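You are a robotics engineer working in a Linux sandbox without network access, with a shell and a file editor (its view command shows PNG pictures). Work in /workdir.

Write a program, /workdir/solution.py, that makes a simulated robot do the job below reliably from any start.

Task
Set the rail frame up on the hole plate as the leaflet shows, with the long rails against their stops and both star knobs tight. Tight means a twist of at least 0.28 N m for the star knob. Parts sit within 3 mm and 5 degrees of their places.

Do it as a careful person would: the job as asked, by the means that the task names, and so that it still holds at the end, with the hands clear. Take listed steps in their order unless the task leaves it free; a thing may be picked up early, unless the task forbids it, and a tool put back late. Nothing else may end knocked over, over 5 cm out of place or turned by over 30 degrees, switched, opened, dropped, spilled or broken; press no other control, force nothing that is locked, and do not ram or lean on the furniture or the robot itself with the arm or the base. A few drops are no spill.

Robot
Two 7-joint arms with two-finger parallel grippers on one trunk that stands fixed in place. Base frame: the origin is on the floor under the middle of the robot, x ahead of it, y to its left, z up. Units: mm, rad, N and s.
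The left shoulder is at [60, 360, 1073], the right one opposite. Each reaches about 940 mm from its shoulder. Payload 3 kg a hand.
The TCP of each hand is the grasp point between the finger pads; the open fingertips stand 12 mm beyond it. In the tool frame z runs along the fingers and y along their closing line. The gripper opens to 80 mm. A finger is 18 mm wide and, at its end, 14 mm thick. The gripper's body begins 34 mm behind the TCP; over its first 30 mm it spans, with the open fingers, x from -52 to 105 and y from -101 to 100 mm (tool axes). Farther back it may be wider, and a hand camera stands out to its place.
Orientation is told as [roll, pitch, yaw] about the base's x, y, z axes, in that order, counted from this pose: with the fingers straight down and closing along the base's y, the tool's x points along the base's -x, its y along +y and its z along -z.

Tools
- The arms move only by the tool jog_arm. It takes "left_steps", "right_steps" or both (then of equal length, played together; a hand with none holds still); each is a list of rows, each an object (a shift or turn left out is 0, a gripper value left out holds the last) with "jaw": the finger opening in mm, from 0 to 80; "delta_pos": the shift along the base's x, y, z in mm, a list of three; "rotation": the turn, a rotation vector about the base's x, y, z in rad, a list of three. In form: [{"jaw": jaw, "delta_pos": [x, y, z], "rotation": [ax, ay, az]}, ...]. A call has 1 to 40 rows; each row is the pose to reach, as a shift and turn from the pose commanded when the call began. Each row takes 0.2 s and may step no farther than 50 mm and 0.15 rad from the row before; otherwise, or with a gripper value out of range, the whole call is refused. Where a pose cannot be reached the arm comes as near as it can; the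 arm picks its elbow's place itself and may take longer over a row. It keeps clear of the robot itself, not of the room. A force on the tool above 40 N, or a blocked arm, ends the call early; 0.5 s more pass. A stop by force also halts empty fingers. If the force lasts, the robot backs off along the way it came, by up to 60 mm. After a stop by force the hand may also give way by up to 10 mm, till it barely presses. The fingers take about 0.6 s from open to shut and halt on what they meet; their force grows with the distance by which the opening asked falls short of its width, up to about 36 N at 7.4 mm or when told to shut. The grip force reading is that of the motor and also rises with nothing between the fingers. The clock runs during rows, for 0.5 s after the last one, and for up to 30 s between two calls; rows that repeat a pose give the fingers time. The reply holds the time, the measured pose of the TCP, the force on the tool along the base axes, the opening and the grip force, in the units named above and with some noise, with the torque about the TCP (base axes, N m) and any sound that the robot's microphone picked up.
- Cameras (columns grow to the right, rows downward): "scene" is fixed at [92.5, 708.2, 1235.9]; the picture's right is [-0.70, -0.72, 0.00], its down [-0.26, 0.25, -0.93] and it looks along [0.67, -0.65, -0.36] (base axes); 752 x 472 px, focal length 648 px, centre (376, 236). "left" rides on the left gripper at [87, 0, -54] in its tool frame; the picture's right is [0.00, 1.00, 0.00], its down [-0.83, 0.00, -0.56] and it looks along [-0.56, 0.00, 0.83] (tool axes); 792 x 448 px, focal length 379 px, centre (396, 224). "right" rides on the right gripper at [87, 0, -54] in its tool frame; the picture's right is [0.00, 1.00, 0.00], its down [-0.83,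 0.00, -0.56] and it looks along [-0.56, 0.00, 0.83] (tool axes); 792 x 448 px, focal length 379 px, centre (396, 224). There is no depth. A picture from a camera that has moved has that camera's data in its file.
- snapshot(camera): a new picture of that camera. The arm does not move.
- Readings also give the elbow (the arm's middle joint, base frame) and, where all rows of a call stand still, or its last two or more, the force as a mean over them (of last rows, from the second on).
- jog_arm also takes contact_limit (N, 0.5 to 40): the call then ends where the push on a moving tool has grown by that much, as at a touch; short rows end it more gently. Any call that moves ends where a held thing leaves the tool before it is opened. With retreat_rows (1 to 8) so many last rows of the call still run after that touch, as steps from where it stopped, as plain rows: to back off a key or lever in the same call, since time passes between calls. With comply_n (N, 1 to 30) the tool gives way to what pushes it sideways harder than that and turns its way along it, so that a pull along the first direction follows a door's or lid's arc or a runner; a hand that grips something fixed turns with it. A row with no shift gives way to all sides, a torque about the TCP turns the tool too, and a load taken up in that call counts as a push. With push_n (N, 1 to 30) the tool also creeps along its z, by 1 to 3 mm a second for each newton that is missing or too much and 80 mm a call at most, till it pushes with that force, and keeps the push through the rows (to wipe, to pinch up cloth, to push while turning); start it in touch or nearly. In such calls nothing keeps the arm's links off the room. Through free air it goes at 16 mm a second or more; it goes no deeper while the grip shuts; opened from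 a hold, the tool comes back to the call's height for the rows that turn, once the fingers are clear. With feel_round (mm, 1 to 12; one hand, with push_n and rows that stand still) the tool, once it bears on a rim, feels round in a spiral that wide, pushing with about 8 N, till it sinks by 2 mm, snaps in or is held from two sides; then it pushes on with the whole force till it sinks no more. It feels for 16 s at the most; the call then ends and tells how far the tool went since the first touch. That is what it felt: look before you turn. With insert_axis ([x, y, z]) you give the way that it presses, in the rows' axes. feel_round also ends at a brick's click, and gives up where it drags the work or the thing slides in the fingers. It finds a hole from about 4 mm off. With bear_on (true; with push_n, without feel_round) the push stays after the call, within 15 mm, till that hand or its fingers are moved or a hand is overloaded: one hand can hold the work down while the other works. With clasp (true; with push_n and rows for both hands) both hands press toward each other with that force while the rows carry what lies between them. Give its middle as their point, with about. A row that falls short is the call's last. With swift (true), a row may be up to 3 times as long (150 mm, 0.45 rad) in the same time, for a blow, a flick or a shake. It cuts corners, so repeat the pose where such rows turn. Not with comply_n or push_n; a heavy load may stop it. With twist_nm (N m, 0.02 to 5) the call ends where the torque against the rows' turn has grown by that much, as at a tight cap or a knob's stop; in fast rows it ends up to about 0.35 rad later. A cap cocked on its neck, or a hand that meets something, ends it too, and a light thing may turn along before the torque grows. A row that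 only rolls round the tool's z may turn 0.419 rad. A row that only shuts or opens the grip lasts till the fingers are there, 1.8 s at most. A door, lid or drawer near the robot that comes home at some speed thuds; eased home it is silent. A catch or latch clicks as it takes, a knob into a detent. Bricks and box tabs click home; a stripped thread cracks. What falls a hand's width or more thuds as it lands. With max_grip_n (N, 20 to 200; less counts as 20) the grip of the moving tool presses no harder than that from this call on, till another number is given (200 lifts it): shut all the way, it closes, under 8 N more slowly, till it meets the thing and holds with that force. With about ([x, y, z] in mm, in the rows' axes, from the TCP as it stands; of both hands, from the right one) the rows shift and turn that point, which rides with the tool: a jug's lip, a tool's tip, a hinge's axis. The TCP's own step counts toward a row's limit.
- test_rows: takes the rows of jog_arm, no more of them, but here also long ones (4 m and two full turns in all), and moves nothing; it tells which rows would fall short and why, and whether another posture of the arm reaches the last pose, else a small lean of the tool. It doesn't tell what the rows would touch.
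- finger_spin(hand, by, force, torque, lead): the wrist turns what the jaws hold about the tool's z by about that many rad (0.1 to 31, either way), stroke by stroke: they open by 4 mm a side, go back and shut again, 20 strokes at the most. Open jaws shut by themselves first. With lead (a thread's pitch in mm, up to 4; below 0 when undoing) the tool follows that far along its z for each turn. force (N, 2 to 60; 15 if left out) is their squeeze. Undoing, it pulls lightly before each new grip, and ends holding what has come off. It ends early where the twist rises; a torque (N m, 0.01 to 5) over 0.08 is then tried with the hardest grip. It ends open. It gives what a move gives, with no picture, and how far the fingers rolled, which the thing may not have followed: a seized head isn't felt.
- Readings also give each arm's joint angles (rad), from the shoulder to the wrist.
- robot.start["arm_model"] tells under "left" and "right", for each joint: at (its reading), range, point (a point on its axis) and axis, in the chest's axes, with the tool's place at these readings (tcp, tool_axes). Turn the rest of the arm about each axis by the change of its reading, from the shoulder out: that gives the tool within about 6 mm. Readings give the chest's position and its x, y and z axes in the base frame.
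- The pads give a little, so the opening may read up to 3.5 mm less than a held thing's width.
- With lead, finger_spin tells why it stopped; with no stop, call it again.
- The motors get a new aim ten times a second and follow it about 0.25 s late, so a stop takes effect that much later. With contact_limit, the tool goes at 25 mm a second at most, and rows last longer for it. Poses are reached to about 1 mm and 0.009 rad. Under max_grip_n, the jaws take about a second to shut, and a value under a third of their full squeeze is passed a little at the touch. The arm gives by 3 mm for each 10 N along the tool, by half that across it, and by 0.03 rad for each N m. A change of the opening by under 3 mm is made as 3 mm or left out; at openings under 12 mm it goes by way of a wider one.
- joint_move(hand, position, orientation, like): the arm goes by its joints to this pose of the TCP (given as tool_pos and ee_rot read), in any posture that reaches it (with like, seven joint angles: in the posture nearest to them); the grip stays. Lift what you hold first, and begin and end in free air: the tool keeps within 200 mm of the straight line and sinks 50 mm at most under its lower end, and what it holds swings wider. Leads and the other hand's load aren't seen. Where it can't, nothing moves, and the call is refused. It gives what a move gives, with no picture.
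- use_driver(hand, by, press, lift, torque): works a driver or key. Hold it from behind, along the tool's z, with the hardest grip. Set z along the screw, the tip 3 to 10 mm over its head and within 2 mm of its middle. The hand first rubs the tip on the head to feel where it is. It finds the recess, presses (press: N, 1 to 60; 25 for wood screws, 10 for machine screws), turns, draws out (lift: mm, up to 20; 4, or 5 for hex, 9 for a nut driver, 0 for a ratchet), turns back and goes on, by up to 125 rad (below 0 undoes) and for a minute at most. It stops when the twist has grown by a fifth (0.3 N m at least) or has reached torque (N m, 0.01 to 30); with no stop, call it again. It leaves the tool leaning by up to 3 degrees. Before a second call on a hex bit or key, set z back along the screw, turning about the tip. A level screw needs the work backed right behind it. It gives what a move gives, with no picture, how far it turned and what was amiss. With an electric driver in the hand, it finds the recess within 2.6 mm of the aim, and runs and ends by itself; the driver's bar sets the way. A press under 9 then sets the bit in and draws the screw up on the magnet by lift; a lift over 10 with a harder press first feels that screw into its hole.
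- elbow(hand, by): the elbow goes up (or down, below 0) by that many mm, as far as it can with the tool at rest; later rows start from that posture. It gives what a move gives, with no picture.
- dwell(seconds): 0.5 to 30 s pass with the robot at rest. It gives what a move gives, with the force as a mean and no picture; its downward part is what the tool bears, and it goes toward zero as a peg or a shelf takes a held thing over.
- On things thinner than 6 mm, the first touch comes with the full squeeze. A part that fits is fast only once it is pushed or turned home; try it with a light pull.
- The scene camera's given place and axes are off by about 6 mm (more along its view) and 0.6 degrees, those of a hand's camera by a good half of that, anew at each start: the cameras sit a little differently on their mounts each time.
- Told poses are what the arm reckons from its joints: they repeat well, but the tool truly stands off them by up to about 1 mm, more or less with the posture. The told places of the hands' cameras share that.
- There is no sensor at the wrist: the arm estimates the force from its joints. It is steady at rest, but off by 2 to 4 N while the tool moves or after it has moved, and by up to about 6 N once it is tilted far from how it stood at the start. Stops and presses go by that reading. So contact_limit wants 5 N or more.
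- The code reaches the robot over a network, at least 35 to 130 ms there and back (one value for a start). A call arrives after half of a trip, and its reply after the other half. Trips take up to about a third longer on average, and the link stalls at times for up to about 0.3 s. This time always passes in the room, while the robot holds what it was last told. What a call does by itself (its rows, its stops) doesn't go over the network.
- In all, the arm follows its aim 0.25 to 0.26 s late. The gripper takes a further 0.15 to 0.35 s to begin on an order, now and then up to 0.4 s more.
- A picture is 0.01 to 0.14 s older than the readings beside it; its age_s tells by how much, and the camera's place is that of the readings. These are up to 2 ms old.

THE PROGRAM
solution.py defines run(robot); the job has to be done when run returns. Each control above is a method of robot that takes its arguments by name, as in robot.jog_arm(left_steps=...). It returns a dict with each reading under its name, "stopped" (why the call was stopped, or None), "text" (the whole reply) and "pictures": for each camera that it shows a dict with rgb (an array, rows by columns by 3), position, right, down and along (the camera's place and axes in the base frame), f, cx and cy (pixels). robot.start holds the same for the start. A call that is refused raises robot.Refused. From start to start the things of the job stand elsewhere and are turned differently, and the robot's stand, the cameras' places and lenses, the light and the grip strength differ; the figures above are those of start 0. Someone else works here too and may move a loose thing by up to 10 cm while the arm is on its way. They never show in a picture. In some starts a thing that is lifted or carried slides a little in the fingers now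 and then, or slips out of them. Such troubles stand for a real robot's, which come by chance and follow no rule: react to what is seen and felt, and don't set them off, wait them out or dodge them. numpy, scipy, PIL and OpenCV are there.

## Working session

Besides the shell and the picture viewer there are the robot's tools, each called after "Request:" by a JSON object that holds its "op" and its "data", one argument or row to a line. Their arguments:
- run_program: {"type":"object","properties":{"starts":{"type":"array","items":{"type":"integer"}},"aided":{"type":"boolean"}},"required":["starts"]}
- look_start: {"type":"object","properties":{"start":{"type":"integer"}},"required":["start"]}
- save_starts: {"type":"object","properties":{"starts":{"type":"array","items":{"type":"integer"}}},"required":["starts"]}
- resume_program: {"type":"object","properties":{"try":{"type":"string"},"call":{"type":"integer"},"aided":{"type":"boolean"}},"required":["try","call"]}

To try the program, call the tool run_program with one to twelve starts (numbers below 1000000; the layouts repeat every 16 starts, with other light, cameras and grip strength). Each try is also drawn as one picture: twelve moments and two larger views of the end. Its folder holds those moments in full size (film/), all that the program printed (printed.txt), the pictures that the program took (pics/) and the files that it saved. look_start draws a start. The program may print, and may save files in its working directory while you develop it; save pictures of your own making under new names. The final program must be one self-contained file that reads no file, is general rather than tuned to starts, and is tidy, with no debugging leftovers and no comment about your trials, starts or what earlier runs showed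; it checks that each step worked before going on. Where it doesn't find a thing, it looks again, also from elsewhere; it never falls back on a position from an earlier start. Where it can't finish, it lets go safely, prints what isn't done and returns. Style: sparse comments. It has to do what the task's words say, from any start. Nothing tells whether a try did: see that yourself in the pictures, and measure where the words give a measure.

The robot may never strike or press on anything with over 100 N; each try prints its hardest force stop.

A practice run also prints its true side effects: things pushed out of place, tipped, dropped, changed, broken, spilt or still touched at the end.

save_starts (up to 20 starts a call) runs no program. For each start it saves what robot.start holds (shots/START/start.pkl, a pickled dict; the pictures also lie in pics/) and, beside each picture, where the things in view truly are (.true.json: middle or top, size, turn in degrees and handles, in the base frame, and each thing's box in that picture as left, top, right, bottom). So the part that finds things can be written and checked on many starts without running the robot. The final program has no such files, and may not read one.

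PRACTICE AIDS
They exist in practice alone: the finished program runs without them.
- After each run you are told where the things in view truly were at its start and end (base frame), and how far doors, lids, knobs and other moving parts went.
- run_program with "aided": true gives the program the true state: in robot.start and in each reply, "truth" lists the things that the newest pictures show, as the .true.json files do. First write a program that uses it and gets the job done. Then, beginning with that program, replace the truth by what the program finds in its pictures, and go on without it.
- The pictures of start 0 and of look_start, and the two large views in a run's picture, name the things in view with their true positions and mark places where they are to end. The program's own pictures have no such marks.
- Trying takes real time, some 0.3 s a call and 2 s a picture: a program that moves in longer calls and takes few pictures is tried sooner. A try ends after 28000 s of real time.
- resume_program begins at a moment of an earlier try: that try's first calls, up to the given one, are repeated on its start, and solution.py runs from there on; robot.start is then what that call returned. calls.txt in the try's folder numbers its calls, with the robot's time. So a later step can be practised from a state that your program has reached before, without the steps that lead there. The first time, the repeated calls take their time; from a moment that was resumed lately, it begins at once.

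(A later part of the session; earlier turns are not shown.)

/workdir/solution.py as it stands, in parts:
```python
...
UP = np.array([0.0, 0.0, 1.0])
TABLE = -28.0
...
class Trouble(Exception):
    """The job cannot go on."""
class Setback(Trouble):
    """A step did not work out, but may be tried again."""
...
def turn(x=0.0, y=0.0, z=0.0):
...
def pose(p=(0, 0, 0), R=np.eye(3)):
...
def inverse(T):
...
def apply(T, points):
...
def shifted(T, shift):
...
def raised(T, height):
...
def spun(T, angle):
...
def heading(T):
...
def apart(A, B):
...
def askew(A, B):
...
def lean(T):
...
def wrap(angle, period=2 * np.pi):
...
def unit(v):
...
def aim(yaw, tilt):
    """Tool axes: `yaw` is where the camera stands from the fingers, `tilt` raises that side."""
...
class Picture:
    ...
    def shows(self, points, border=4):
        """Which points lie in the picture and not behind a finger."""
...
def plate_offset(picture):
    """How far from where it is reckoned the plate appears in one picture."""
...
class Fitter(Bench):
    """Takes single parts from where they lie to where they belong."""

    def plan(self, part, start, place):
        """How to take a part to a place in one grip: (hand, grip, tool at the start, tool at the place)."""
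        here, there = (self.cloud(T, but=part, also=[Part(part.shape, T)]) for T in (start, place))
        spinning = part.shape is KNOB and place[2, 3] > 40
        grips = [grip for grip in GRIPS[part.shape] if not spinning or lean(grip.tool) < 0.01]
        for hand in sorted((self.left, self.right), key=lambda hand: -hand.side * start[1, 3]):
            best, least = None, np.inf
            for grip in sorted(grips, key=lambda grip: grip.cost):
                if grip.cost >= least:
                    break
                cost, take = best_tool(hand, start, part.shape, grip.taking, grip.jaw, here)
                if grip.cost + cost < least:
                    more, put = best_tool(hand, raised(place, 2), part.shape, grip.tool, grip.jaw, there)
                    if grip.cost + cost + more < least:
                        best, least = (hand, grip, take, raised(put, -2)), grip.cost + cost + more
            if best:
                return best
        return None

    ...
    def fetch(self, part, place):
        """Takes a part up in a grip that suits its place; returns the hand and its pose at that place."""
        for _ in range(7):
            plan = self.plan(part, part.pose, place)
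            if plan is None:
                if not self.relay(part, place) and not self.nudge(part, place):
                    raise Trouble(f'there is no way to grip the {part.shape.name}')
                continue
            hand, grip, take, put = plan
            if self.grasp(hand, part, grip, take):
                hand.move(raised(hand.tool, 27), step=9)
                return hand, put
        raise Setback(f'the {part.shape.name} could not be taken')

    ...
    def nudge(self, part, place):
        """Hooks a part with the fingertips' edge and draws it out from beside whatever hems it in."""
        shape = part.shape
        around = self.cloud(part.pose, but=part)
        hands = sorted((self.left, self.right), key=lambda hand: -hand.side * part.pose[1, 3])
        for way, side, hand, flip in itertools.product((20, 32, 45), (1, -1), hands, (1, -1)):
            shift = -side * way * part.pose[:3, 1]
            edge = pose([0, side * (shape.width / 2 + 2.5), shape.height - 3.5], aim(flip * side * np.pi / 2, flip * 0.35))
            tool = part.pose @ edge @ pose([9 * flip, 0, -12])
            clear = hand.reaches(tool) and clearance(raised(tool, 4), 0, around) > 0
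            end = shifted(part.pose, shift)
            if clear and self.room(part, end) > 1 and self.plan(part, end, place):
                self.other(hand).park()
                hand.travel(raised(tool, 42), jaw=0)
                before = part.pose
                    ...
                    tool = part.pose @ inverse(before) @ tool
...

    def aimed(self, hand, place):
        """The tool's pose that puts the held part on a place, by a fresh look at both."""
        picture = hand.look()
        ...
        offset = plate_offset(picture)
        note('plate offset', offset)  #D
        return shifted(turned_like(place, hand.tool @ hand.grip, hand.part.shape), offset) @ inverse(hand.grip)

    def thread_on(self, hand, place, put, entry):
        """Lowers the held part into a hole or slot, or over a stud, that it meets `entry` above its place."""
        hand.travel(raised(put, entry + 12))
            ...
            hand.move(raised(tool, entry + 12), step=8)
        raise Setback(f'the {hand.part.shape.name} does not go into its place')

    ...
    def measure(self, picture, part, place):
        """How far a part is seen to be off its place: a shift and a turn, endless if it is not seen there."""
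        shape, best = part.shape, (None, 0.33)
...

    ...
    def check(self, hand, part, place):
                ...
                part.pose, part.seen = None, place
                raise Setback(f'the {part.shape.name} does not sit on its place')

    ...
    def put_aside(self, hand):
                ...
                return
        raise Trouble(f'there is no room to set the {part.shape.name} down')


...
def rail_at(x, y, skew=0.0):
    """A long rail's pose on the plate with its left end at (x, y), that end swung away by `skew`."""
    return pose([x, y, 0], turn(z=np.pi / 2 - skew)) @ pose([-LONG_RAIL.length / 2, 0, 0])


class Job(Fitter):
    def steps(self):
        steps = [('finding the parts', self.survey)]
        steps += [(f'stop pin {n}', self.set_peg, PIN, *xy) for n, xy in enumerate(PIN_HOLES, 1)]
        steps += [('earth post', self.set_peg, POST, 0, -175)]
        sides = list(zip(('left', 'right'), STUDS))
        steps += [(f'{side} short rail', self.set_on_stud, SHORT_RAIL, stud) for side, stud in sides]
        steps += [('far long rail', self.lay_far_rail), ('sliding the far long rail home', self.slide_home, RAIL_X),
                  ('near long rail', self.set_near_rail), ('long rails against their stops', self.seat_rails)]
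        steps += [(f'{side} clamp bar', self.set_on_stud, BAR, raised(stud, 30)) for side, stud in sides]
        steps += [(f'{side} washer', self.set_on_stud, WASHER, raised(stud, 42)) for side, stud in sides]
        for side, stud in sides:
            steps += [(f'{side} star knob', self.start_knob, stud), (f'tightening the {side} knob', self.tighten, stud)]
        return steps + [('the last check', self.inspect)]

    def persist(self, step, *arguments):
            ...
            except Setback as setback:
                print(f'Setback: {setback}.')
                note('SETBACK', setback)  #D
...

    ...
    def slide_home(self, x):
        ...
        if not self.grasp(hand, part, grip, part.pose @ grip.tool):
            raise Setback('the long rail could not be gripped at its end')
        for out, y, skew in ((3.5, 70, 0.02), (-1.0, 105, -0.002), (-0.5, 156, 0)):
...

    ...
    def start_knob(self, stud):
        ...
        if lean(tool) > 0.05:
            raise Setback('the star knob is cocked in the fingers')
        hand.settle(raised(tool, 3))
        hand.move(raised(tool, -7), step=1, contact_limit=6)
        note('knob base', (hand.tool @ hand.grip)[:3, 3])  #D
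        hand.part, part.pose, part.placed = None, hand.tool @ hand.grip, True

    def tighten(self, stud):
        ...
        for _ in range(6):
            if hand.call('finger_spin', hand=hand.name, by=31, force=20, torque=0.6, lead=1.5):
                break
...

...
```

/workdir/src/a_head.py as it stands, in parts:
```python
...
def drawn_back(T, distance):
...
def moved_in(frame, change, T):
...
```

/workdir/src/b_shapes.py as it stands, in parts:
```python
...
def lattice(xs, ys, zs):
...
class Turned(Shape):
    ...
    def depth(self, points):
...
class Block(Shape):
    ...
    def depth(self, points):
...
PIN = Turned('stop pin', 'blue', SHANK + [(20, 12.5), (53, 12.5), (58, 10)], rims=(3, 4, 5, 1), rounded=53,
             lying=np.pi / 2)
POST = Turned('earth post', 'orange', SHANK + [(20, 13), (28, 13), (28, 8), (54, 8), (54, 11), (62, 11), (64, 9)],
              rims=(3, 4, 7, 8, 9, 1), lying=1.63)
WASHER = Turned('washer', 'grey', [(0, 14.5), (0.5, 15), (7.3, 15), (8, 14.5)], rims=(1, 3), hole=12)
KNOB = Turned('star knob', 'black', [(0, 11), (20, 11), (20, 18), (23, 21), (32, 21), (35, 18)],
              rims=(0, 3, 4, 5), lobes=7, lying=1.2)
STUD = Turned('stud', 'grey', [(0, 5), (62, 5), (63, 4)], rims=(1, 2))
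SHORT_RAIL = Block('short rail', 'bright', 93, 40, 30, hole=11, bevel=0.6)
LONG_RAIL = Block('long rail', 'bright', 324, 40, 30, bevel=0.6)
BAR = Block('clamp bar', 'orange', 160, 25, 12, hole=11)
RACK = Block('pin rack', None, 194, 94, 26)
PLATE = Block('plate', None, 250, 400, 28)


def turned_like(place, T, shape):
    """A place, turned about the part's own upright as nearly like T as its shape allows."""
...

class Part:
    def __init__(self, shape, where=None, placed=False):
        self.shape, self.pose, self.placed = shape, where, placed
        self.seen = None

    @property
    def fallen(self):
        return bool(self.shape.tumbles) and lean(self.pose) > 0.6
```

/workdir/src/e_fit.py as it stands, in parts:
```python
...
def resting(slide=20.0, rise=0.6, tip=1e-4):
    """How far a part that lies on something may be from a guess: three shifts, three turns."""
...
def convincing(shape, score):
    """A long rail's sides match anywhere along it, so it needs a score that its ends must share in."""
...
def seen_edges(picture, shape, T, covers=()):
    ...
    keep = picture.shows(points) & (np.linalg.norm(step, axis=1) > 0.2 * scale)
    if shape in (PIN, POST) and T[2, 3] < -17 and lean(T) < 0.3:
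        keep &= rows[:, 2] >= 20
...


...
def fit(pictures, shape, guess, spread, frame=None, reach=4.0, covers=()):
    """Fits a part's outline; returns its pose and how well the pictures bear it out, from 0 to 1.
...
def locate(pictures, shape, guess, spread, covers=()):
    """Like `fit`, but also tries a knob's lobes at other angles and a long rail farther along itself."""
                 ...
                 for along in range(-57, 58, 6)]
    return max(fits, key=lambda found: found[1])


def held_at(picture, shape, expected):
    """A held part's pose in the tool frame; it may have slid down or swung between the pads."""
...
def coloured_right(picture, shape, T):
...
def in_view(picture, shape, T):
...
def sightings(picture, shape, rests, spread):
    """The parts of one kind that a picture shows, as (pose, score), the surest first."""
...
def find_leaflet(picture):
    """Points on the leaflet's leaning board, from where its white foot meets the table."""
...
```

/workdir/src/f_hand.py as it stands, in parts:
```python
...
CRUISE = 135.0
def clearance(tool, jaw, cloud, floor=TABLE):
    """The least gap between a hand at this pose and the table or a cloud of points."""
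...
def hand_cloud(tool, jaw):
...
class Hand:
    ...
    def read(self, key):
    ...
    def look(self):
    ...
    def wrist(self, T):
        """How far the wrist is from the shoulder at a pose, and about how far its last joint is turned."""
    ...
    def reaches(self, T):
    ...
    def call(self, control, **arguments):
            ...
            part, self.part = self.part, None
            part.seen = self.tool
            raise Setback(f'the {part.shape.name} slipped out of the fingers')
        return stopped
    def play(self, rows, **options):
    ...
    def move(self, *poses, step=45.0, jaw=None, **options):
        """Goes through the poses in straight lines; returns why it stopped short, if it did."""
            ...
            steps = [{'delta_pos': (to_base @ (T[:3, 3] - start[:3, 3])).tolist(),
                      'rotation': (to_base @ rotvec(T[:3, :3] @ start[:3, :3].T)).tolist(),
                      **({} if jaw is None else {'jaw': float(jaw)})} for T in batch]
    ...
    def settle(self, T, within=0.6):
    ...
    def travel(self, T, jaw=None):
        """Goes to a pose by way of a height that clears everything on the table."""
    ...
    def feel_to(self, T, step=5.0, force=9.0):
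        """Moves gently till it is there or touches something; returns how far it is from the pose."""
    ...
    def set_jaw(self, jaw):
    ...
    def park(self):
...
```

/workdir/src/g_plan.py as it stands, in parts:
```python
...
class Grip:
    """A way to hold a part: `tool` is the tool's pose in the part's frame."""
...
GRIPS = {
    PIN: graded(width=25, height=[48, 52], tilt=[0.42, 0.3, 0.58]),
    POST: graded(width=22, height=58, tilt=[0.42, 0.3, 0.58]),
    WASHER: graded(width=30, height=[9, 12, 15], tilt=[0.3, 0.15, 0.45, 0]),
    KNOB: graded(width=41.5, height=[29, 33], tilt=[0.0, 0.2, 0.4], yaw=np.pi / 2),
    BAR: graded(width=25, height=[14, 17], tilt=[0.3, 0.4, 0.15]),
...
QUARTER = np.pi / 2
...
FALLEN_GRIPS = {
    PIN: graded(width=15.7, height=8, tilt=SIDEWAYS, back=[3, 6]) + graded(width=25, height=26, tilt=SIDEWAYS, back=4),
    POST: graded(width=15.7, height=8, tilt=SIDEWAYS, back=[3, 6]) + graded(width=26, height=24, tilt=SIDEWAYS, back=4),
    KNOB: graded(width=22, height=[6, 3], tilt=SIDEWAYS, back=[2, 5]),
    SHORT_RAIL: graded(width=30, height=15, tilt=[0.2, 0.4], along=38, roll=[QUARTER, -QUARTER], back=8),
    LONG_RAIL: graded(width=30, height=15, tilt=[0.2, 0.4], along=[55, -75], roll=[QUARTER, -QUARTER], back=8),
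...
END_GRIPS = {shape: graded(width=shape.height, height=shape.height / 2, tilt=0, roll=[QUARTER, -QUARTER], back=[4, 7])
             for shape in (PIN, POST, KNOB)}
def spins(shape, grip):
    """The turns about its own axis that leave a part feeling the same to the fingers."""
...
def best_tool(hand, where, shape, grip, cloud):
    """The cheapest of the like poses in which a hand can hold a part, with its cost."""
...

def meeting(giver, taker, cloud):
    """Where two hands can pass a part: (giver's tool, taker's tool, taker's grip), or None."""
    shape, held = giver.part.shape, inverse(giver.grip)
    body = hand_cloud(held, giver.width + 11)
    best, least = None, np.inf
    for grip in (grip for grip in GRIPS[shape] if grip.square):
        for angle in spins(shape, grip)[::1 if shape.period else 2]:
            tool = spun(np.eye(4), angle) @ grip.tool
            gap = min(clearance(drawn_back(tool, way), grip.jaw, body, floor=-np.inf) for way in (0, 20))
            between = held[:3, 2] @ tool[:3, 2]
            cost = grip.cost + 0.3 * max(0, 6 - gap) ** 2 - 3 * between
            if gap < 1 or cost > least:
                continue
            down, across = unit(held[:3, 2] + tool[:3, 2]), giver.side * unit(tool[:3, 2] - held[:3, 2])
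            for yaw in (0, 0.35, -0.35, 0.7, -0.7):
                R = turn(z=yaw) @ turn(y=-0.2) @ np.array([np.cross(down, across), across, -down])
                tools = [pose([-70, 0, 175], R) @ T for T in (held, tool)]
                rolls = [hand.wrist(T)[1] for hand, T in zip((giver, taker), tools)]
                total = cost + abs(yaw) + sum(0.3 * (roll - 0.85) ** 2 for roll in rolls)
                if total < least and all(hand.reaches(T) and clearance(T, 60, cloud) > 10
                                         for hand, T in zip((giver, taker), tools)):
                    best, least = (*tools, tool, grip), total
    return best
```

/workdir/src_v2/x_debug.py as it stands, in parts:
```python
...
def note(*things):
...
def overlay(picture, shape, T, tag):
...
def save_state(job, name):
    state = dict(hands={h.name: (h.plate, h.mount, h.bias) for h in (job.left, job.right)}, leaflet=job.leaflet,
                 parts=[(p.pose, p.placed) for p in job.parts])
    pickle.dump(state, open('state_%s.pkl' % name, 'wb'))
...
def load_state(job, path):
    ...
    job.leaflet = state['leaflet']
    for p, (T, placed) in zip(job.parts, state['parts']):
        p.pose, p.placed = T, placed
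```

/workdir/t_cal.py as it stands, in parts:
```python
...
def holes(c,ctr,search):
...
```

View /workdir/runs/013_start204/film.png

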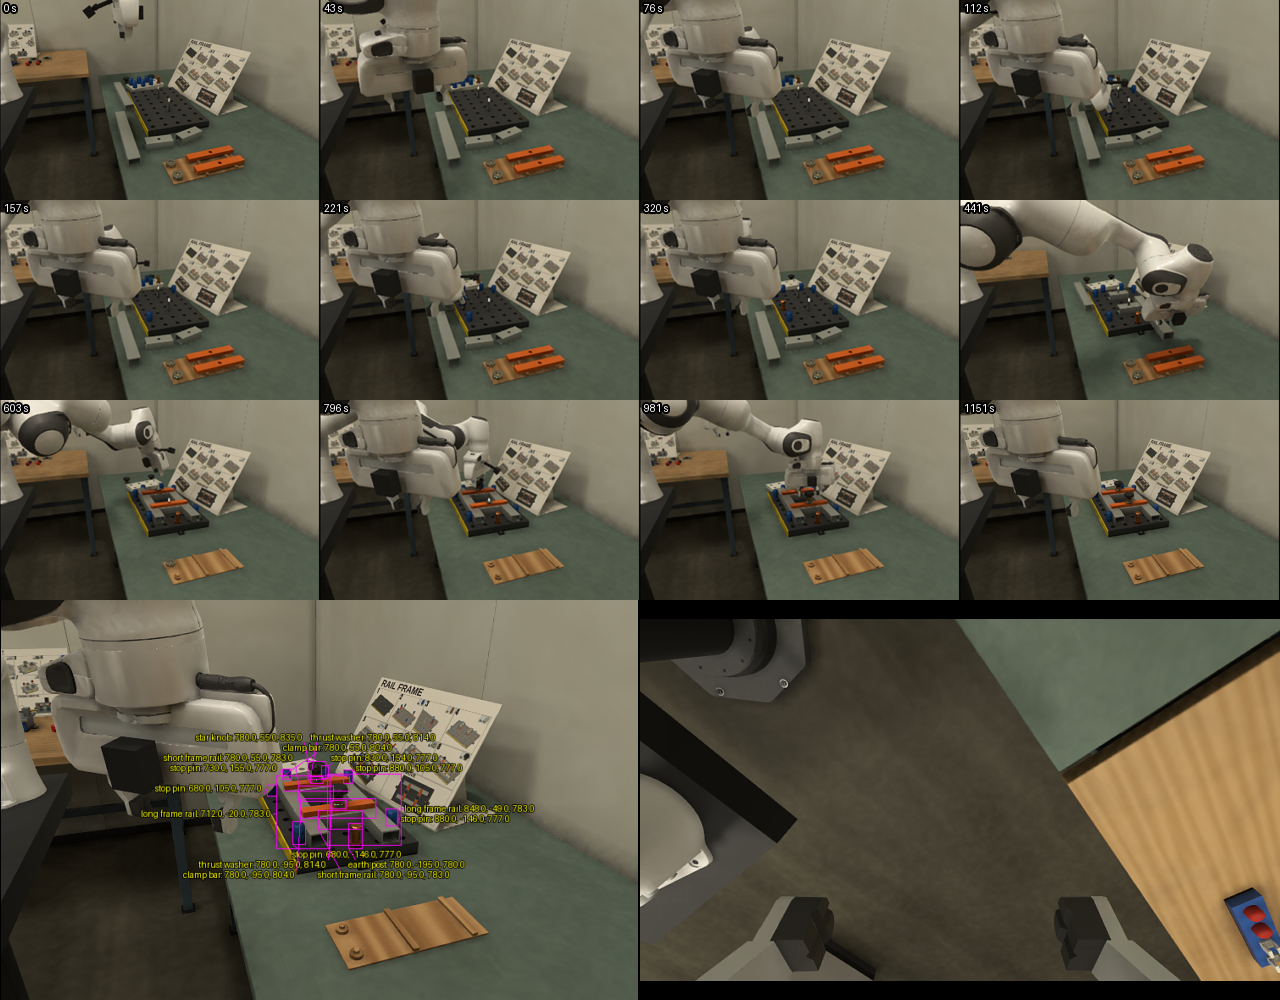

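```bash
cd /workdir && python - <<'E'
import re
def sub(f,a,b):
    s=open(f).read(); assert s.count(a)==1,(f,a,s.count(a)); open(f,'w').write(s.replace(a,b))
sub('src/b_shapes.py','''class Part:
    def __init__(self, shape, where=None, placed=False):
        self.shape, self.pose, self.placed = shape, where, placed
        self.seen = None
''','''class Part:
    """`pose` is where it lies, if known; `place` is where it was set; `lost` is where it went missing."""

    def __init__(self, shape, where=None):
        self.shape, self.pose = shape, where
        self.place = self.lost = None

    def lose(self, near):
        self.pose, self.place, self.lost = None, None, near
''')
sub('src/b_shapes.py','''PLATE = Block('plate', None, 250, 400, 28)
''','''PLATE = Block('plate', None, 250, 400, 28)
PEGS = (PIN, POST)
''')
sub('src/e_fit.py','if shape in (PIN, POST) and','if shape in PEGS and')
sub('src/e_fit.py','''    return max(fits, key=lambda found: found[1])


def held_at''','''    T, score = max(fits, key=lambda found: found[1])
    twist = heading(inverse(guess) @ T)
    return spun(T, wrap(twist, shape.period) - twist if shape.period else 0), score


def triangulate(pictures, shape, guess, covers):
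    """A stray part's pose from several pictures; the first gave the guess, at an unsure height and lean."""
    sight = (pictures[0].eye - guess[:3, 3]) / (pictures[0].eye[2] - guess[2, 3])
    middle, free = pose(apply(guess, shape.height / 2 * UP)), resting(6.0, 4.0, 0.15)
    steep = min(0.3, 30 / shape.length)
    guesses = [shifted(guess, rise * sight) for rise in (0, 6, -6, 12, -12, 19)]
    guesses += [moved_in(middle, pose(rise * sight, turn(steep * np.cos(a), steep * np.sin(a))), guess)
                for rise in (-3, 7) for a in np.arange(6) * np.pi / 3]
    T = max((fit(pictures, shape, T, free, covers=covers) for T in guesses), key=lambda found: found[1])[0]
    T, score = locate(pictures, shape, T, free, covers)
    if lean(T) < 0.12:
        level, merit = locate(pictures, shape, pose(T[:3, 3], turn(z=heading(T))), resting(3.0, 3.0), covers)
        if merit > score - 0.04:
            return level, merit
    return T, score


def held_at''')
sub('src/f_hand.py','''            part.seen = self.tool
''','''            part.lose(self.tool)
''')
s=open('src/g_plan.py').read()
i=s.index('def meeting(')
s=s[:i]+'''def meeting(giver, taker, cloud):
    """How one hand can pass its part to the other: (giver's tool, taker's tool, taker's grip), or None."""
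    shape, held = giver.part.shape, inverse(giver.grip)
    body = hand_cloud(held, giver.width + 11)
    best, least = None, np.inf
    for grip in (grip for grip in GRIPS[shape] if grip.square):
        for angle in spins(shape, grip)[::1 if shape.period else 2]:
            tool = spun(np.eye(4), angle) @ grip.tool
            gap = min(clearance(drawn_back(tool, way), grip.jaw, body, floor=-np.inf) for way in (0, 20))
            cost = grip.cost + 0.3 * max(0, 6 - gap) ** 2 - 3 * held[:3, 2] @ tool[:3, 2]
            if gap < 1 or cost > least:
                continue
            down, across = unit(held[:3, 2] + tool[:3, 2]), giver.side * unit(tool[:3, 2] - held[:3, 2])
            for yaw in (0, 0.35, -0.35, 0.7, -0.7):
                R = turn(z=yaw) @ turn(y=-0.2) @ np.array([np.cross(down, across), across, -down])
                tools = {giver: pose([-70, 0, 175], R) @ held, taker: pose([-70, 0, 175], R) @ tool}
                total = cost + abs(yaw) + sum(0.3 * (hand.wrist(T)[1] - 0.85) ** 2 for hand, T in tools.items())
                if total < least and all(hand.reaches(T) and clearance(T, 60, cloud) > 10 for hand, T in tools.items()):
                    best, least = (*tools.values(), grip), total
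    return best


'''
open('src/g_plan.py','w').write(s)
E
cat > src/h_cell.py <<'E'
# ---------------------------------------------------------------- knowing where things are

KIT = {LONG_RAIL: 2, SHORT_RAIL: 2, BAR: 2, WASHER: 2, PIN: 6, POST: 1, KNOB: 2, RACK: 1}
STORED_AT = {PIN: TABLE + 6, POST: TABLE + 6, BAR: TABLE + 10, WASHER: TABLE + 10}
STUDS = [pose([0, 75, 0]), pose([0, -75, 0])]


class Bench:
    """The two hands, and what they have seen and felt of the things on the table."""

    def __init__(self, robot):
        self.robot = robot  #D
        self.left, self.right = Hand(robot, 'left'), Hand(robot, 'right')
        self.parts = [Part(shape) for shape, count in KIT.items() for _ in range(count)]
        self.fixtures = [Part(PLATE, pose(TABLE * UP))] + [Part(STUD, T) for T in STUDS]
        self.leaflet = self.felt = np.zeros((0, 3))

    def other(self, hand):
        return self.left if hand is self.right else self.right

    def hands_by(self, y):
        return (self.left, self.right) if y > 0 else (self.right, self.left)

    def known(self, but=None):
        return [part for part in self.fixtures + self.parts if part.pose is not None and part is not but]

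    def cloud(self, T, part):
        """Points on everything near a pose, with a part reckoned to be at that pose."""
        clouds = [apply(other.pose, other.shape.cloud) for other in self.known(but=part)]
        points = np.vstack(clouds + [self.leaflet, self.felt])
        near = np.linalg.norm(points[:, :2] - T[:2, 3], axis=1) < max(170, part.shape.length / 2 + 50)
        return np.vstack([points[near], apply(T, part.shape.cloud)])

    def covers(self, T, part):
        """The things that may hide a part at T from above."""
        return [other for other in self.known(but=part) if other.shape not in (PLATE, RACK)
                and apart(other.pose, T) < (other.shape.length + part.shape.length) / 2 + 25
                and other.pose[2, 3] + other.shape.height > T[2, 3] + 3]

    def overlaps(self, shape, T):
        """Whether a part at T would be inside the table or another thing."""
        points = apply(T, shape.skin) - 3 * UP
        for part in self.known():
            if part.shape is shape and apart(part.pose, T) < 0.7 * shape.width:
                return True
            if part.shape is not STUD and not (shape is RACK and part.shape in PEGS):
                if np.mean(part.shape.depth(apply(inverse(part.pose), points)) > 2) > 0.2:
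                    return True
        return apply(T, shape.cloud)[:, 2].min() < TABLE - 5

    def room(self, part, T):
        """The gap that a part would leave at T to the other things that reach its height."""
        around, own = np.split(self.cloud(T, part), [-len(part.shape.cloud)])
        level = own[:, 2].min() + (21 if part.shape in PEGS and lean(T) < 0.3 else 1)
        axes = unit(T[:2, np.argsort(np.abs(T[2, :3]))[:2]].T).T
        around, own = around[around[:, 2] > level, :2] @ axes, own[:, :2] @ axes
        return np.maximum(own.min(0) - around, around - own.max(0)).max(1).min(initial=50)

    def find_plate(self):
        left, right = self.left, self.right
        left.move(pose([470, 470, 1030], aim(np.pi, 0)))
        for x, y, z in ((560, -110, 1060), (600, -20, 1100), (520, -200, 1080), (620, 60, 1060)):
            right.move(pose([x, y, z], aim(np.pi, 0)))
            plate = find_plate(right.look())
            if plate is not None:
                left.plate, right.plate = plate, plate
                return
        raise Trouble('the hole plate was not found')

    def calibrate(self, hand):
        side, pictures = hand.side, []
        views = ((-90, 190, np.pi, 0), (-60, 135, np.pi - 0.7, -0.15), (-60, 150, 1.6, 0),
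                 (-20, 160, 0.6, 0.15), (0, 160, -0.2, 0.45), (10, 110, -0.2, 0.35))
        for y in (110, 70):
            for x, z, yaw, tilt in views:
                hand.move(pose([x, side * y, z], aim(side * yaw, tilt)))
                pictures.append(hand.look())
            mount, plate, miss = calibrate(pictures, np.eye(4))
            if miss < 0.5:
                hand.mount, hand.plate = mount, hand.plate @ plate
                note('CAL', hand.name, mount.round(5).tolist(), hand.plate[:3, 3].round(2).tolist(), round(heading(hand.plate), 5), round(miss, 2))  #D
                return
        raise Trouble(f'the {hand.name} camera could not be calibrated on the plate')

    def overview(self, x, y, height=190, tilt=0.5, hand=None):
        """A picture from above a point of the table, by the nearer hand unless one is given."""
        hand = hand or self.hands_by(y)[0]
        self.other(hand).park()
        hand.travel(pose([min(x - 30, 90), y, height], aim(0, tilt)), jaw=80)
        return hand.look()

    def spot(self, picture, but=None):
        """Gives the parts whose places are not known yet those that a picture shows."""
        for shape in KIT:
            missing = [part for part in self.parts if part.shape is shape is not but
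                       and part.pose is None and part.lost is None]
            rests = [pose(STORED_AT.get(shape, TABLE) * UP)]
            for T, score in sightings(picture, shape, rests, resting()) if missing else ():
                if missing and score > 0.45 and convincing(shape, score) and not self.overlaps(shape, T):
                    missing.pop().pose = T
                    note('spot', shape.name, T[:3, 3], round(score, 2))  #D

    def survey(self):
        self.find_plate()
        for hand in (self.right, self.left):
            self.other(hand).park()
            self.calibrate(hand)
            for y in (-30, 60, -120) if hand is self.right else ():
                board = find_leaflet(self.overview(40, y, tilt=0.8, hand=hand))
                if board is not None:
                    self.leaflet = board
                    note('leaflet', board[0], board[-28])  #D
                    break
            for x, y in ((60, 350), (-80, 350), (-170, 190)):
                self.spot(self.overview(x, y * hand.side))
        for x, y in ((-150, 470), (0, 470), (0, 230), (-170, 0), (0, -230), (0, -470), (-150, -470)):
            if any(part.pose is None for part in self.parts):
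                self.spot(self.overview(x, y))

    def refind(self, picture, part):
        """Measures a part anew; false if the picture does not show it where it was."""
        T, score = locate([picture], part.shape, part.pose, resting(), self.covers(part.pose, part))
        found = convincing(part.shape, score) and coloured_right(picture, part.shape, T)
        note('refind', part.shape.name, T[:3, 3], T[:3, 3] - part.pose[:3, 3], round(score, 2), found)  #D
        if score < 0.55: overlay(picture, part.shape, T, 'refind')  #D
        if found:
            part.pose = T
        return found

    def suspects(self, picture, shape):
        """Where a picture may show a part: first as it is stored, then in any way that it can fall."""
        stored = [pose(STORED_AT.get(shape, TABLE) * UP)]
        fallen = [raised(rest, level) for rest in shape.rests() for level in (TABLE + 2, 0, 30)]
        for rests, spread, least in ((stored, resting(), 0.55), (stored + fallen, resting(20.0, 5.0, 0.1), 0.33)):
            found = [T for T, score in sightings(picture, shape, rests, spread) if score > least]
            yield from (T for T in found if not self.overlaps(shape, raised(T, 4)))

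    def examine(self, picture, part, guess):
        """Looks at a suspect from two more sides; the part gets that place if the pictures agree."""
        shape, (x, y, _) = part.shape, apply(guess, part.shape.height / 2 * UP)
        hand = self.hands_by(y)[0]
        pictures = [picture] + [self.overview(x, y + aside, CRUISE, hand=hand) for aside in (-60, 60)]
        T, score = triangulate(pictures, shape, guess, self.covers(guess, part))
        note('examine', shape.name, guess[:3, 3], '->', T[:3, 3], 'axis', T[:3, 2], round(score, 2), [coloured_right(p, shape, T) for p in pictures], self.overlaps(shape, T))  #D
        [overlay(p, shape, T, 'examine') for p in pictures]  #D
        if convincing(shape, score) and coloured_right(pictures[1], shape, T) and not self.overlaps(shape, T):
            part.pose, part.lost = T, None
        return part.pose is not None

    def search(self, part, near):
        """Looks for a part, first round the place where it was, then all over the table."""
        part.lose(near)
        places = itertools.product((70, -50, -170), (-470, -310, -150, 0, 150, 310, 470))
        tried = []
        for x, y in [near[:2, 3], *sorted(places, key=lambda xy: np.linalg.norm(xy - near[:2, 3]))]:
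            picture = self.overview(x, y)
            for other in self.parts:
                if other.pose is not None and other.place is None and in_view(picture, other.shape, other.pose) > 0.95:
                    if not self.refind(picture, other):
                        other.pose = None
            self.spot(picture, but=part.shape)
            fresh = (T for T in self.suspects(picture, part.shape)
                     if all(apart(T, before) > 12 or abs(lean(T) - lean(before)) > 0.5 for before in tried))
            for T in itertools.islice(fresh, 3):
                if self.examine(picture, part, T):
                    return self.spot(picture)
                tried.append(T)
        raise Trouble(f'the {part.shape.name} was not found')


E
cat > src/i_job.py <<'E'
# ---------------------------------------------------------------- moving a part

# Shifts along the pads, for a part that does not go in where it was seen to fit.
PROBES = (0, 0, 1.3, -1.3, 2.6, -2.6)


class Fitter(Bench):
    """Takes single parts from where they lie to where they belong."""

    def plan(self, part, start, place, grips):
        """How to take a part to a place in one grip: (hand, grip, tool at the start, tool at the place)."""
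        here, there = self.cloud(start, part), self.cloud(place, part)
        for hand in self.hands_by(start[1, 3]):
            best, least = None, np.inf
            for grip in sorted(grips, key=lambda grip: grip.cost):
                if grip.cost >= least:
                    break
                cost, take = best_tool(hand, start, part.shape, grip, here)
                if grip.cost + cost < least:
                    more, put = best_tool(hand, place, part.shape, grip, there)
                    if grip.cost + cost + more < least:
                        best, least = (hand, grip, take, put), grip.cost + cost + more
            if best:
                return best
        return None

    def close_on(self, hand, part, grip, tool):
        """Shuts the fingers; true if they then hold something as wide as the part."""
        if abs(hand.set_jaw(0) - grip.width + 1) > 2.6:
            hand.set_jaw(grip.jaw)
            return False
        hand.grip = shifted(inverse(tool) @ part.pose, (inverse(hand.tool) @ tool)[:3, 3] * [1, 0, 1])
        hand.part, hand.width, hand.source, part.pose = part, grip.width, part.pose, None
        return True

    def grasp(self, hand, part, grip, tool):
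        """Closes the fingers on a part; false if it is not as it was thought to be."""
        self.other(hand).park()
        before = part.pose
        hand.travel(raised(tool, 42), jaw=grip.jaw)
        if not self.refind(hand.look(), part):
            self.search(part, before)
            return False
        if apart(before, part.pose) > 4 or askew(before, part.pose) > 0.12:
            return False
        tool = part.pose @ inverse(before) @ tool
        hand.settle(raised(tool, 20), within=1.0)
        if hand.feel_to(tool) > 2.5:
            tips = lattice(0, np.array([-1, 1]) * (grip.jaw / 2 + 7), 12)
            self.felt = np.vstack([self.felt, apply(hand.tool, tips)])
        elif self.close_on(hand, part, grip, tool):
            return True
        hand.move(raised(tool, 42), step=20)
        self.search(part, part.pose)
        return False

    def lift(self, part, plan):
        hand, grip, take, _ = plan
        if self.grasp(hand, part, grip, take):
            self.felt = self.felt[:0]
            hand.move(raised(hand.tool, 27), step=9)
        return bool(hand.part)

    def fetch(self, part, place, upright=False):
        """Takes a part up in a grip that suits its place; returns the hand and its pose at that place."""
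        grips = [grip for grip in GRIPS[part.shape] if grip.square and (not upright or grip.tool[2, 2] < -0.999)]
        for _ in range(10):
            if part.fallen:
                self.stand_up(part)
                continue
            plan = self.plan(part, part.pose, place, grips)
            if plan and self.lift(part, plan):
                return plan[0], plan[3]
            if not plan and not self.relay(part, GRIPS[part.shape], lambda T: self.plan(part, T, place, grips)):
                self.nudge(part, lambda T: self.plan(part, T, place, grips))
        raise Setback(f'the {part.shape.name} could not be taken')

    def free_spots(self, part, rest=np.eye(4)):
        """Places where a part may be set down for a while, standing or lying as in `rest`."""
        if part.shape in PEGS and lean(rest) < 0.3:
            spots = [pose([x, y, -20]) for x in (-100, -50) for y in (-25, 25)]
        else:
            levels = [(-182, y, TABLE) for y in (-10, -70, 50, -130, 110)] + [(-70, 0, 0)] * (part.shape.length < 100)
            yaws = [QUARTER] if part.shape.length > 100 else [0, QUARTER]
            spots = [pose(level, turn(z=yaw)) @ rest for level in levels for yaw in yaws]
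        return [T for T in spots if self.room(part, T) > 5]

    def relay(self, part, grips, suits, rest=np.eye(4)):
        """Moves a part to a spot that suits the next grip; false if there is no way to one."""
        for spot in self.free_spots(part, rest):
            plan = apart(spot, part.pose) > 5 and self.plan(part, part.pose, spot, grips)
            if plan and suits(spot):
                if self.lift(part, plan):
                    self.set_down(plan[0], spot, plan[3])
                return True
        return False

    def nudge(self, part, suits):
        """Hooks a part with the fingertips' edge and draws it out from beside whatever hems it in."""
        shape, before = part.shape, part.pose
        around = self.cloud(before, part)[:-len(shape.cloud)]
        for way, side, hand, flip in itertools.product((20, 32, 45), (1, -1), self.hands_by(before[1, 3]), (1, -1)):
            shift = -side * way * before[:3, 1]
            edge = pose([0, side * (shape.width / 2 + 2.5), shape.height - 3.5], aim(flip * side * QUARTER, flip * 0.35))
            tool, end = before @ edge @ pose([9 * flip, 0, -12]), shifted(before, shift)
            if hand.reaches(tool) and clearance(raised(tool, 4), 0, around) > 0 and self.room(part, end) > 1 and suits(end):
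                self.other(hand).park()
                hand.travel(raised(tool, 42), jaw=0)
                if self.refind(hand.look(), part) and apart(before, part.pose) < 3:
                    tool = part.pose @ inverse(before) @ tool
                    hand.settle(raised(tool, 10))
                    hand.feel_to(tool, step=2, force=6)
                    hand.feel_to(shifted(hand.tool, shift), step=4, force=12)
                    hand.move(raised(hand.tool, 20), step=10)
                return self.search(part, end)
        self.felt = self.felt[:0]
        part.lose(before)
        raise Setback(f'there is no way to grip the {shape.name}')

    def stand_up(self, part):
        """Rights a fallen part: one hand takes it as it lies and passes it to the other."""
        shape = part.shape
        grips = [grip for grip in FALLEN_GRIPS[shape] if clearance(grip.tool, grip.width + 1, shape.cloud, -np.inf) > 0]
        plan = self.plan(part, part.pose, part.pose, grips)
        if plan is None:
            if not self.relay(part, END_GRIPS.get(shape, []), lambda T: self.plan(part, T, T, grips), shape.rests()[1]):
                self.felt = self.felt[:0]
                part.lose(part.pose)
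                raise Setback(f'there is no way to grip the fallen {shape.name}')
        elif self.lift(part, plan):
            giver, taker = plan[0], self.other(plan[0])
            giver.move(raised(giver.tool, CRUISE - giver.tool[2, 3]))
            giver.grip = held_at(giver.look(), shape, giver.grip)
            self.hand_over(giver, taker, part)
            self.put_aside(taker)

    def hand_over(self, giver, taker, part):
        plan = meeting(giver, taker, self.cloud(pose([-70, 0, TABLE]), part))
        if plan is None:
            raise Setback(f'the {part.shape.name} cannot be passed from hand to hand')
        given, tool, grip = plan
        note('meeting', given[:3, 3], given[:3, 2], tool[:3, 3], tool[:3, 2], giver.wrist(given), taker.wrist(tool))  #D
        giver.travel(given)
        tool = giver.tool @ inverse(given) @ tool
        taker.travel(drawn_back(tool, 130), jaw=grip.jaw)
        taker.move(drawn_back(tool, 30), step=25)
        part.pose = giver.tool @ giver.grip
        overlay(taker.look(), part.shape, part.pose, 'meet')  #D
        passed = taker.feel_to(tool) < 2.5 and self.close_on(taker, part, grip, tool)
        empty, part.pose, taker.source = giver if passed else taker, None, None
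        empty.part = None
        empty.set_jaw(empty.read('opening') + 11 * passed)
        empty.move(drawn_back(empty.tool, 30), step=8)
        empty.move(drawn_back(empty.tool, 100))
        empty.park()
        if not passed:
            raise Setback(f'the other hand did not get hold of the {part.shape.name}')

    def aimed(self, hand, place):
        """The tool's pose that puts the held part on a place, by a fresh look at both."""
        picture = hand.look()
        hand.grip = held_at(picture, hand.part.shape, hand.grip)
        offset = plate_offset(picture)
        note('plate offset', offset)  #D
        return shifted(turned_like(place, hand.tool @ hand.grip, hand.part.shape), offset) @ inverse(hand.grip)

    def thread_on(self, hand, place, put, entry):
        """Lowers the held part into a hole or slot, or over a stud, that it meets `entry` above its place."""
        hand.travel(raised(put, entry + 12))
        for probe in PROBES:
            tool = self.aimed(hand, place)
            first = shifted(tool, probe * unit(np.cross(tool[:3, 1], UP)))
            hand.settle(raised(first, entry + 4))
            if hand.feel_to(raised(first, entry - 6), step=2.0) < 2.5 and hand.feel_to(first, step=3.5) < 3:
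                return
            hand.move(raised(tool, entry + 12), step=8)
        raise Setback(f'the {hand.part.shape.name} does not go into its place')

    def let_go(self, hand):
        part, hand.part = hand.part, None
        part.pose = hand.tool @ hand.grip
        hand.set_jaw(hand.width + 11)
        hand.move(raised(hand.tool, 42), step=15)

    def set_down(self, hand, spot, put):
        part = hand.part
        if part.shape in PEGS and lean(spot) < 0.3:
            self.thread_on(hand, spot, put, 20)
        else:
            hand.travel(raised(put, 25))
            hand.feel_to(self.aimed(hand, spot), step=3.5, force=7)
        self.let_go(hand)
        part.pose = turned_like(spot, part.pose, part.shape)
        if not self.refind(hand.look(), part):
            self.search(part, spot)

    def put_aside(self, hand):
        """Sets what a hand holds down on a free spot, or else where it came from."""
        part, grip = hand.part, Grip(hand.width, 0, 0)
        grip.tool = inverse(hand.grip)
        for spot in self.free_spots(part) + [hand.source] * (hand.source is not None):
            cost, put = best_tool(hand, raised(spot, 3), part.shape, grip, self.cloud(raised(spot, 3), part))
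            if cost < np.inf:
                return self.set_down(hand, spot, raised(put, -3))
        raise Trouble(f'there is no room to set the {part.shape.name} down')

    def measure(self, picture, part, place, rise=2.0):
        """How far a part is seen to be off its place: a shift and a turn, endless if it is not seen there."""
        shape = part.shape
        guess = turned_like(place, part.pose, shape)
        T, score = locate([picture], shape, guess, resting(1.5, rise), self.covers(place, part))
        shift, twist = T[:3, 3] - place[:3, 3] - plate_offset(picture), wrap(heading(T) - heading(guess))
        note('sits', shape.name, shift, round(1000 * twist), round(score, 2))  #D
        overlay(picture, shape, T, 'sits')  #D
        if not convincing(shape, score):
            return np.full(3, np.inf), np.inf
        part.pose = shifted(spun(guess, twist), shift * (np.abs(shift) > 1.5))
        return shift, twist * isinstance(shape, Block)

    def sits(self, picture, part, place):
        shift, twist = self.measure(picture, part, place)
        return np.abs(shift).max() < 2.2 and abs(twist) < 0.07

    def bring(self, part, place, entry):
        """Sets a part on a place and makes sure, by a second look if need be, that it sits there."""
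        hand, put = self.fetch(part, place)
        self.thread_on(hand, place, put, entry)
        self.let_go(hand)
        if not self.sits(hand.look(), part, place):
            if not self.sits(self.overview(*place[:2, 3], CRUISE, hand=hand), part, place):
                part.lose(place)
                raise Setback(f'the {part.shape.name} does not sit on its place')


# ---------------------------------------------------------------- the job

PIN_HOLES = ((100, 125), (-100, -125), (-100, 125), (50, 175), (-50, 175), (100, -125))
RAIL_X, END_STOP, KNOB_SEAT = 67.5, 162.5, 50.0


def rail_at(x, y, skew=0.0, roll=0.0):
    """A long rail's pose on the plate with its left end at (x, y), that end swung away by `skew`."""
    return pose([x, y, 0], turn(z=QUARTER - skew) @ turn(x=roll)) @ pose([-LONG_RAIL.length / 2, 0, 0])


class Job(Fitter):
    def steps(self):
        sides = list(zip(('left', 'right'), STUDS))
        steps = [('finding the parts', self.survey)]
        steps += [(f'stop pin {n}', self.set_part, PIN, pose([*xy, -20])) for n, xy in enumerate(PIN_HOLES, 1)]
        steps += [('earth post', self.set_part, POST, pose([0, -175, -20]))]
        steps += [(f'{side} short rail', self.set_part, SHORT_RAIL, stud) for side, stud in sides]
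        steps += [('far long rail', self.set_far_rail), ('near long rail', self.set_near_rail),
                  ('long rails against their stops', self.seat_rails)]
        steps += [(f'{side} clamp bar', self.set_part, BAR, raised(stud, 30)) for side, stud in sides]
        steps += [(f'{side} washer', self.set_part, WASHER, raised(stud, 42)) for side, stud in sides]
        steps += [('long rails still against their stops', self.check_rails)]
        steps += [(f'{side} star knob', self.set_knob, stud) for side, stud in sides]
        return steps + [('the last check', self.inspect)]

    def persist(self, step, *arguments):
        for _ in range(6):
            try:
                for hand in (self.left, self.right):
                    if hand.part:
                        self.put_aside(hand)
                return step(*arguments)
            except Setback as setback:
                print(f'Setback: {setback}.')
                note('SETBACK', setback)  #D
        raise Trouble('it failed six times')

    def loose(self, shape, axis=0):
        """The next part of a kind: one that went missing, else the nearest or the rightmost."""
        parts = [part for part in self.parts if part.shape is shape and part.place is None]
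        for part in parts:
            if part.lost is not None:
                self.search(part, part.lost)
                return part
        if all(part.pose is None for part in parts):
            self.search(parts[0], np.eye(4))
        return min((part for part in parts if part.pose is not None), key=lambda part: part.pose[axis, 3])

    def placed(self, shape):
        return [part for part in self.parts if part.shape is shape and part.place is not None]

    def set_part(self, shape, place):
        part = self.loose(shape)
        self.bring(part, place, 20 if shape in PEGS else STUD.height - place[2, 3])
        part.place = place

    def set_far_rail(self):
        """The far slot's middle is out of reach, so the rail is laid into the slot's right end and slid on."""
        part = self.loose(LONG_RAIL, axis=1)
        if abs(part.pose[0, 3] - RAIL_X) > 6 or abs(part.pose[2, 3]) > 3 or lean(part.pose) > 0.05:
            self.bring(part, rail_at(75.9, 8, 0.067), 38)
        self.slide(part, RAIL_X)
        part.place = rail_at(RAIL_X, END_STOP)

    def slide(self, part, x):
        """Takes a long rail by its right end and steers it past short rail and side pin to the end pin.

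        Its inner edge is kept up, so that it does not catch in the plate's holes.
        """
        hand, grip, out = self.right, Grip(40, 28, 0.46, along=-151), np.sign(x)
        part.pose = turned_like(part.pose, rail_at(0, 0), LONG_RAIL)
        end = part.pose[1, 3] + LONG_RAIL.length / 2
        if not self.grasp(hand, part, grip, part.pose @ grip.tool):
            raise Setback('the long rail could not be gripped at its end')
        for aside, y, skew in ((3.5, 70, 0.02), (-1.0, 105, -0.002), (-0.5, 156, 0)):
            for roll in (0.025, 0.05, 0.08) if y > end else ():
                way = raised(rail_at(x + out * aside, y, out * skew, out * roll), 0.3 + 20 * roll) @ inverse(hand.grip)
                if hand.feel_to(way) < 3:
                    break
                hand.move(shifted(way, [0, hand.tool[1, 3] - way[1, 3] - 18, 0]), step=4)
        hand.move(shifted(hand.tool, [0, 10, 0]), step=1.0, contact_limit=8)
        self.let_go(hand)
        note('end at', part.pose[:3, 3])  #D
        part.pose = pose([*part.pose[:2, 3], 0], turn(z=heading(part.pose)))
        if part.pose[1, 3] + LONG_RAIL.length / 2 < END_STOP - 6:
            raise Setback('the long rail stuck on its way')

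    def set_near_rail(self):
        part, place = self.loose(LONG_RAIL), rail_at(-RAIL_X - 0.6, END_STOP - 15)
        hand, put = self.fetch(part, place)
        self.thread_on(hand, place, put, 38)
        hand.move(shifted(hand.tool, [0.3, 8, 0.6]), step=4)
        hand.move(shifted(hand.tool, [0, 12, 0]), step=1.0, contact_limit=8)
        self.let_go(hand)
        note('end at', part.pose[:3, 3])  #D
        part.place = rail_at(-RAIL_X, END_STOP)

    def rail_gaps(self):
        """How far each long rail is from its side pins, at the worse one, and from its end pin."""
        pictures, gaps = [self.overview(0, -10, 150)], {}
        for part in self.placed(LONG_RAIL):
            shift, twist = self.measure(pictures[0], part, part.place)
            if twist == np.inf:
                shift, twist = self.measure(self.overview(-30, -60, 190), part, part.place)
            if twist == np.inf or abs(shift[2]) > 3:
                raise Setback('a long rail is not seen in its slot')
            gaps[part] = abs(shift[0]) + 125 * abs(twist), -shift[1]
        return gaps

    def push(self, start, way, jaw):
        """Sets the fingers down beside a rail and presses it slowly that way, till it gives no more."""
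        hand = self.right
        hand.travel(raised(start, 25), jaw=jaw)
        if hand.feel_to(start) < 3:
            hand.move(shifted(start, way), step=0.6, contact_limit=10)
            hand.move(start, step=3)

    def seat_rails(self):
        for part, (_, short) in self.rail_gaps().items():
            x = part.place[0, 3]
            if short > 8:
                self.slide(part, x)
            self.push(pose([x, -186, 32], aim(0, 0.2)), [0, 14, 0], jaw=0)
        for part in self.placed(LONG_RAIL):
            self.push(pose([0, -25, 26], aim(-QUARTER, 0)), [7 * np.sign(part.place[0, 3]), 0, 0], jaw=60)
        if np.max(list(self.rail_gaps().values())) > 1.3:
            raise Setback('a long rail is not against its stops')

    def check_rails(self):
        if np.max(list(self.rail_gaps().values())) > 1.0:
            self.seat_rails()

    def set_knob(self, stud):
        part = next((part for part in self.placed(KNOB) if apart(part.place, stud) < 1), None) or self.start_knob(stud)
        hand = self.hands_by(stud[1, 3])[0]
        self.other(hand).park()
        for _ in range(9):
            self.straddle(hand, part)
            if self.spin(hand) and part.pose[2, 3] < KNOB_SEAT + 4:
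                break
        self.straddle(hand, part)
        for _ in range(14):
            if self.firm_stroke(hand, part) < 0.08:
                hand.move(raised(hand.tool, 42), step=15)
                if abs(part.pose[2, 3] - KNOB_SEAT) < 2:
                    return
                break
        raise Setback('the star knob is not tight on its washer')

    def start_knob(self, stud):
        part, place = self.loose(KNOB), raised(stud, STUD.height)
        hand, put = self.fetch(part, place, upright=True)
        hand.travel(raised(put, 12))
        tool = self.aimed(hand, place)
        if lean(tool) < np.pi - 0.05:
            raise Setback('the star knob is cocked in the fingers')
        hand.settle(raised(tool, 3))
        hand.move(raised(tool, -7), step=1, contact_limit=6)
        note('knob base', (hand.tool @ hand.grip)[:3, 3])  #D
        hand.part, part.pose, part.place = None, hand.tool @ hand.grip, raised(stud, KNOB_SEAT)
        self.spin(hand)
        return part

    def spin(self, hand):
        return hand.call('finger_spin', hand=hand.name, by=14, force=20, torque=0.5, lead=1.5)

    def straddle(self, hand, part):
        """Measures how far down and round a knob is, and sets the open fingers to its lobes."""
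        stud = raised(part.place, -KNOB_SEAT)
        if apart(hand.tool, stud) > 5:
            hand.travel(pose([*stud[:2, 3], CRUISE], aim(hand.side * QUARTER, 0)), jaw=62)
        for _ in range(2):
            picture = hand.look()
            guesses = [raised(spun(stud, heading(part.pose)), z) for z in (50, 54, 58, 62)]
            T, score = max((locate([picture], KNOB, T, resting(0.6, 3.0)) for T in guesses), key=lambda found: found[1])
            note('knob', T[:3, 3], round(heading(T), 3), round(score, 2), plate_offset(picture))  #D
            overlay(picture, KNOB, T, 'knob')  #D
            if score > 0.4:
                break
            hand.move(spun(raised(hand.tool, 15), 0.4), step=15, jaw=62)
        else:
            part.lose(stud)
            raise Setback('the star knob is not on its stud')
        part.pose = raised(spun(stud, heading(T)), T[2, 3])
        tools = [spun(part.pose, angle) @ GRIPS[KNOB][0].tool for angle in spins(KNOB, GRIPS[KNOB][0])]
        tool = min(tools, key=lambda T: abs(hand.wrist(T)[1] - 0.85))
        hand.move(pose(hand.tool[:3, 3], tool[:3, :3]))
        if hand.feel_to(tool, step=4) > 2.5:
            raise Setback('the fingers do not get round the star knob')

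    def firm_stroke(self, hand, part):
        """Turns a knob with the hardest grip; returns how far it is seen to have followed."""
        before = heading(part.pose)
        hand.play([{'jaw': 0.0}] * 2, max_grip_n=200)
        hand.play([{'rotation': [0, 0, -0.04 * row]} for row in range(1, 16)])
        note('   twist', hand.read('moment'))  #D
        hand.set_jaw(62)
        self.straddle(hand, part)
        return (before - heading(part.pose) + 0.15) % KNOB.period - 0.15

    def inspect(self):
        """Looks once more at everything that can be seen, from up to three sides."""
        doubtful = [part for shape in (PIN, POST, LONG_RAIL, BAR, KNOB) for part in self.placed(shape)]
        for x, y in ((0, -100), (0, 100), (-70, 10), (60, -40)):
            if doubtful:
                picture = self.overview(x, y, 170)
                doubtful = [part for part in doubtful if not self.sits(picture, part, part.place)]
        if doubtful:
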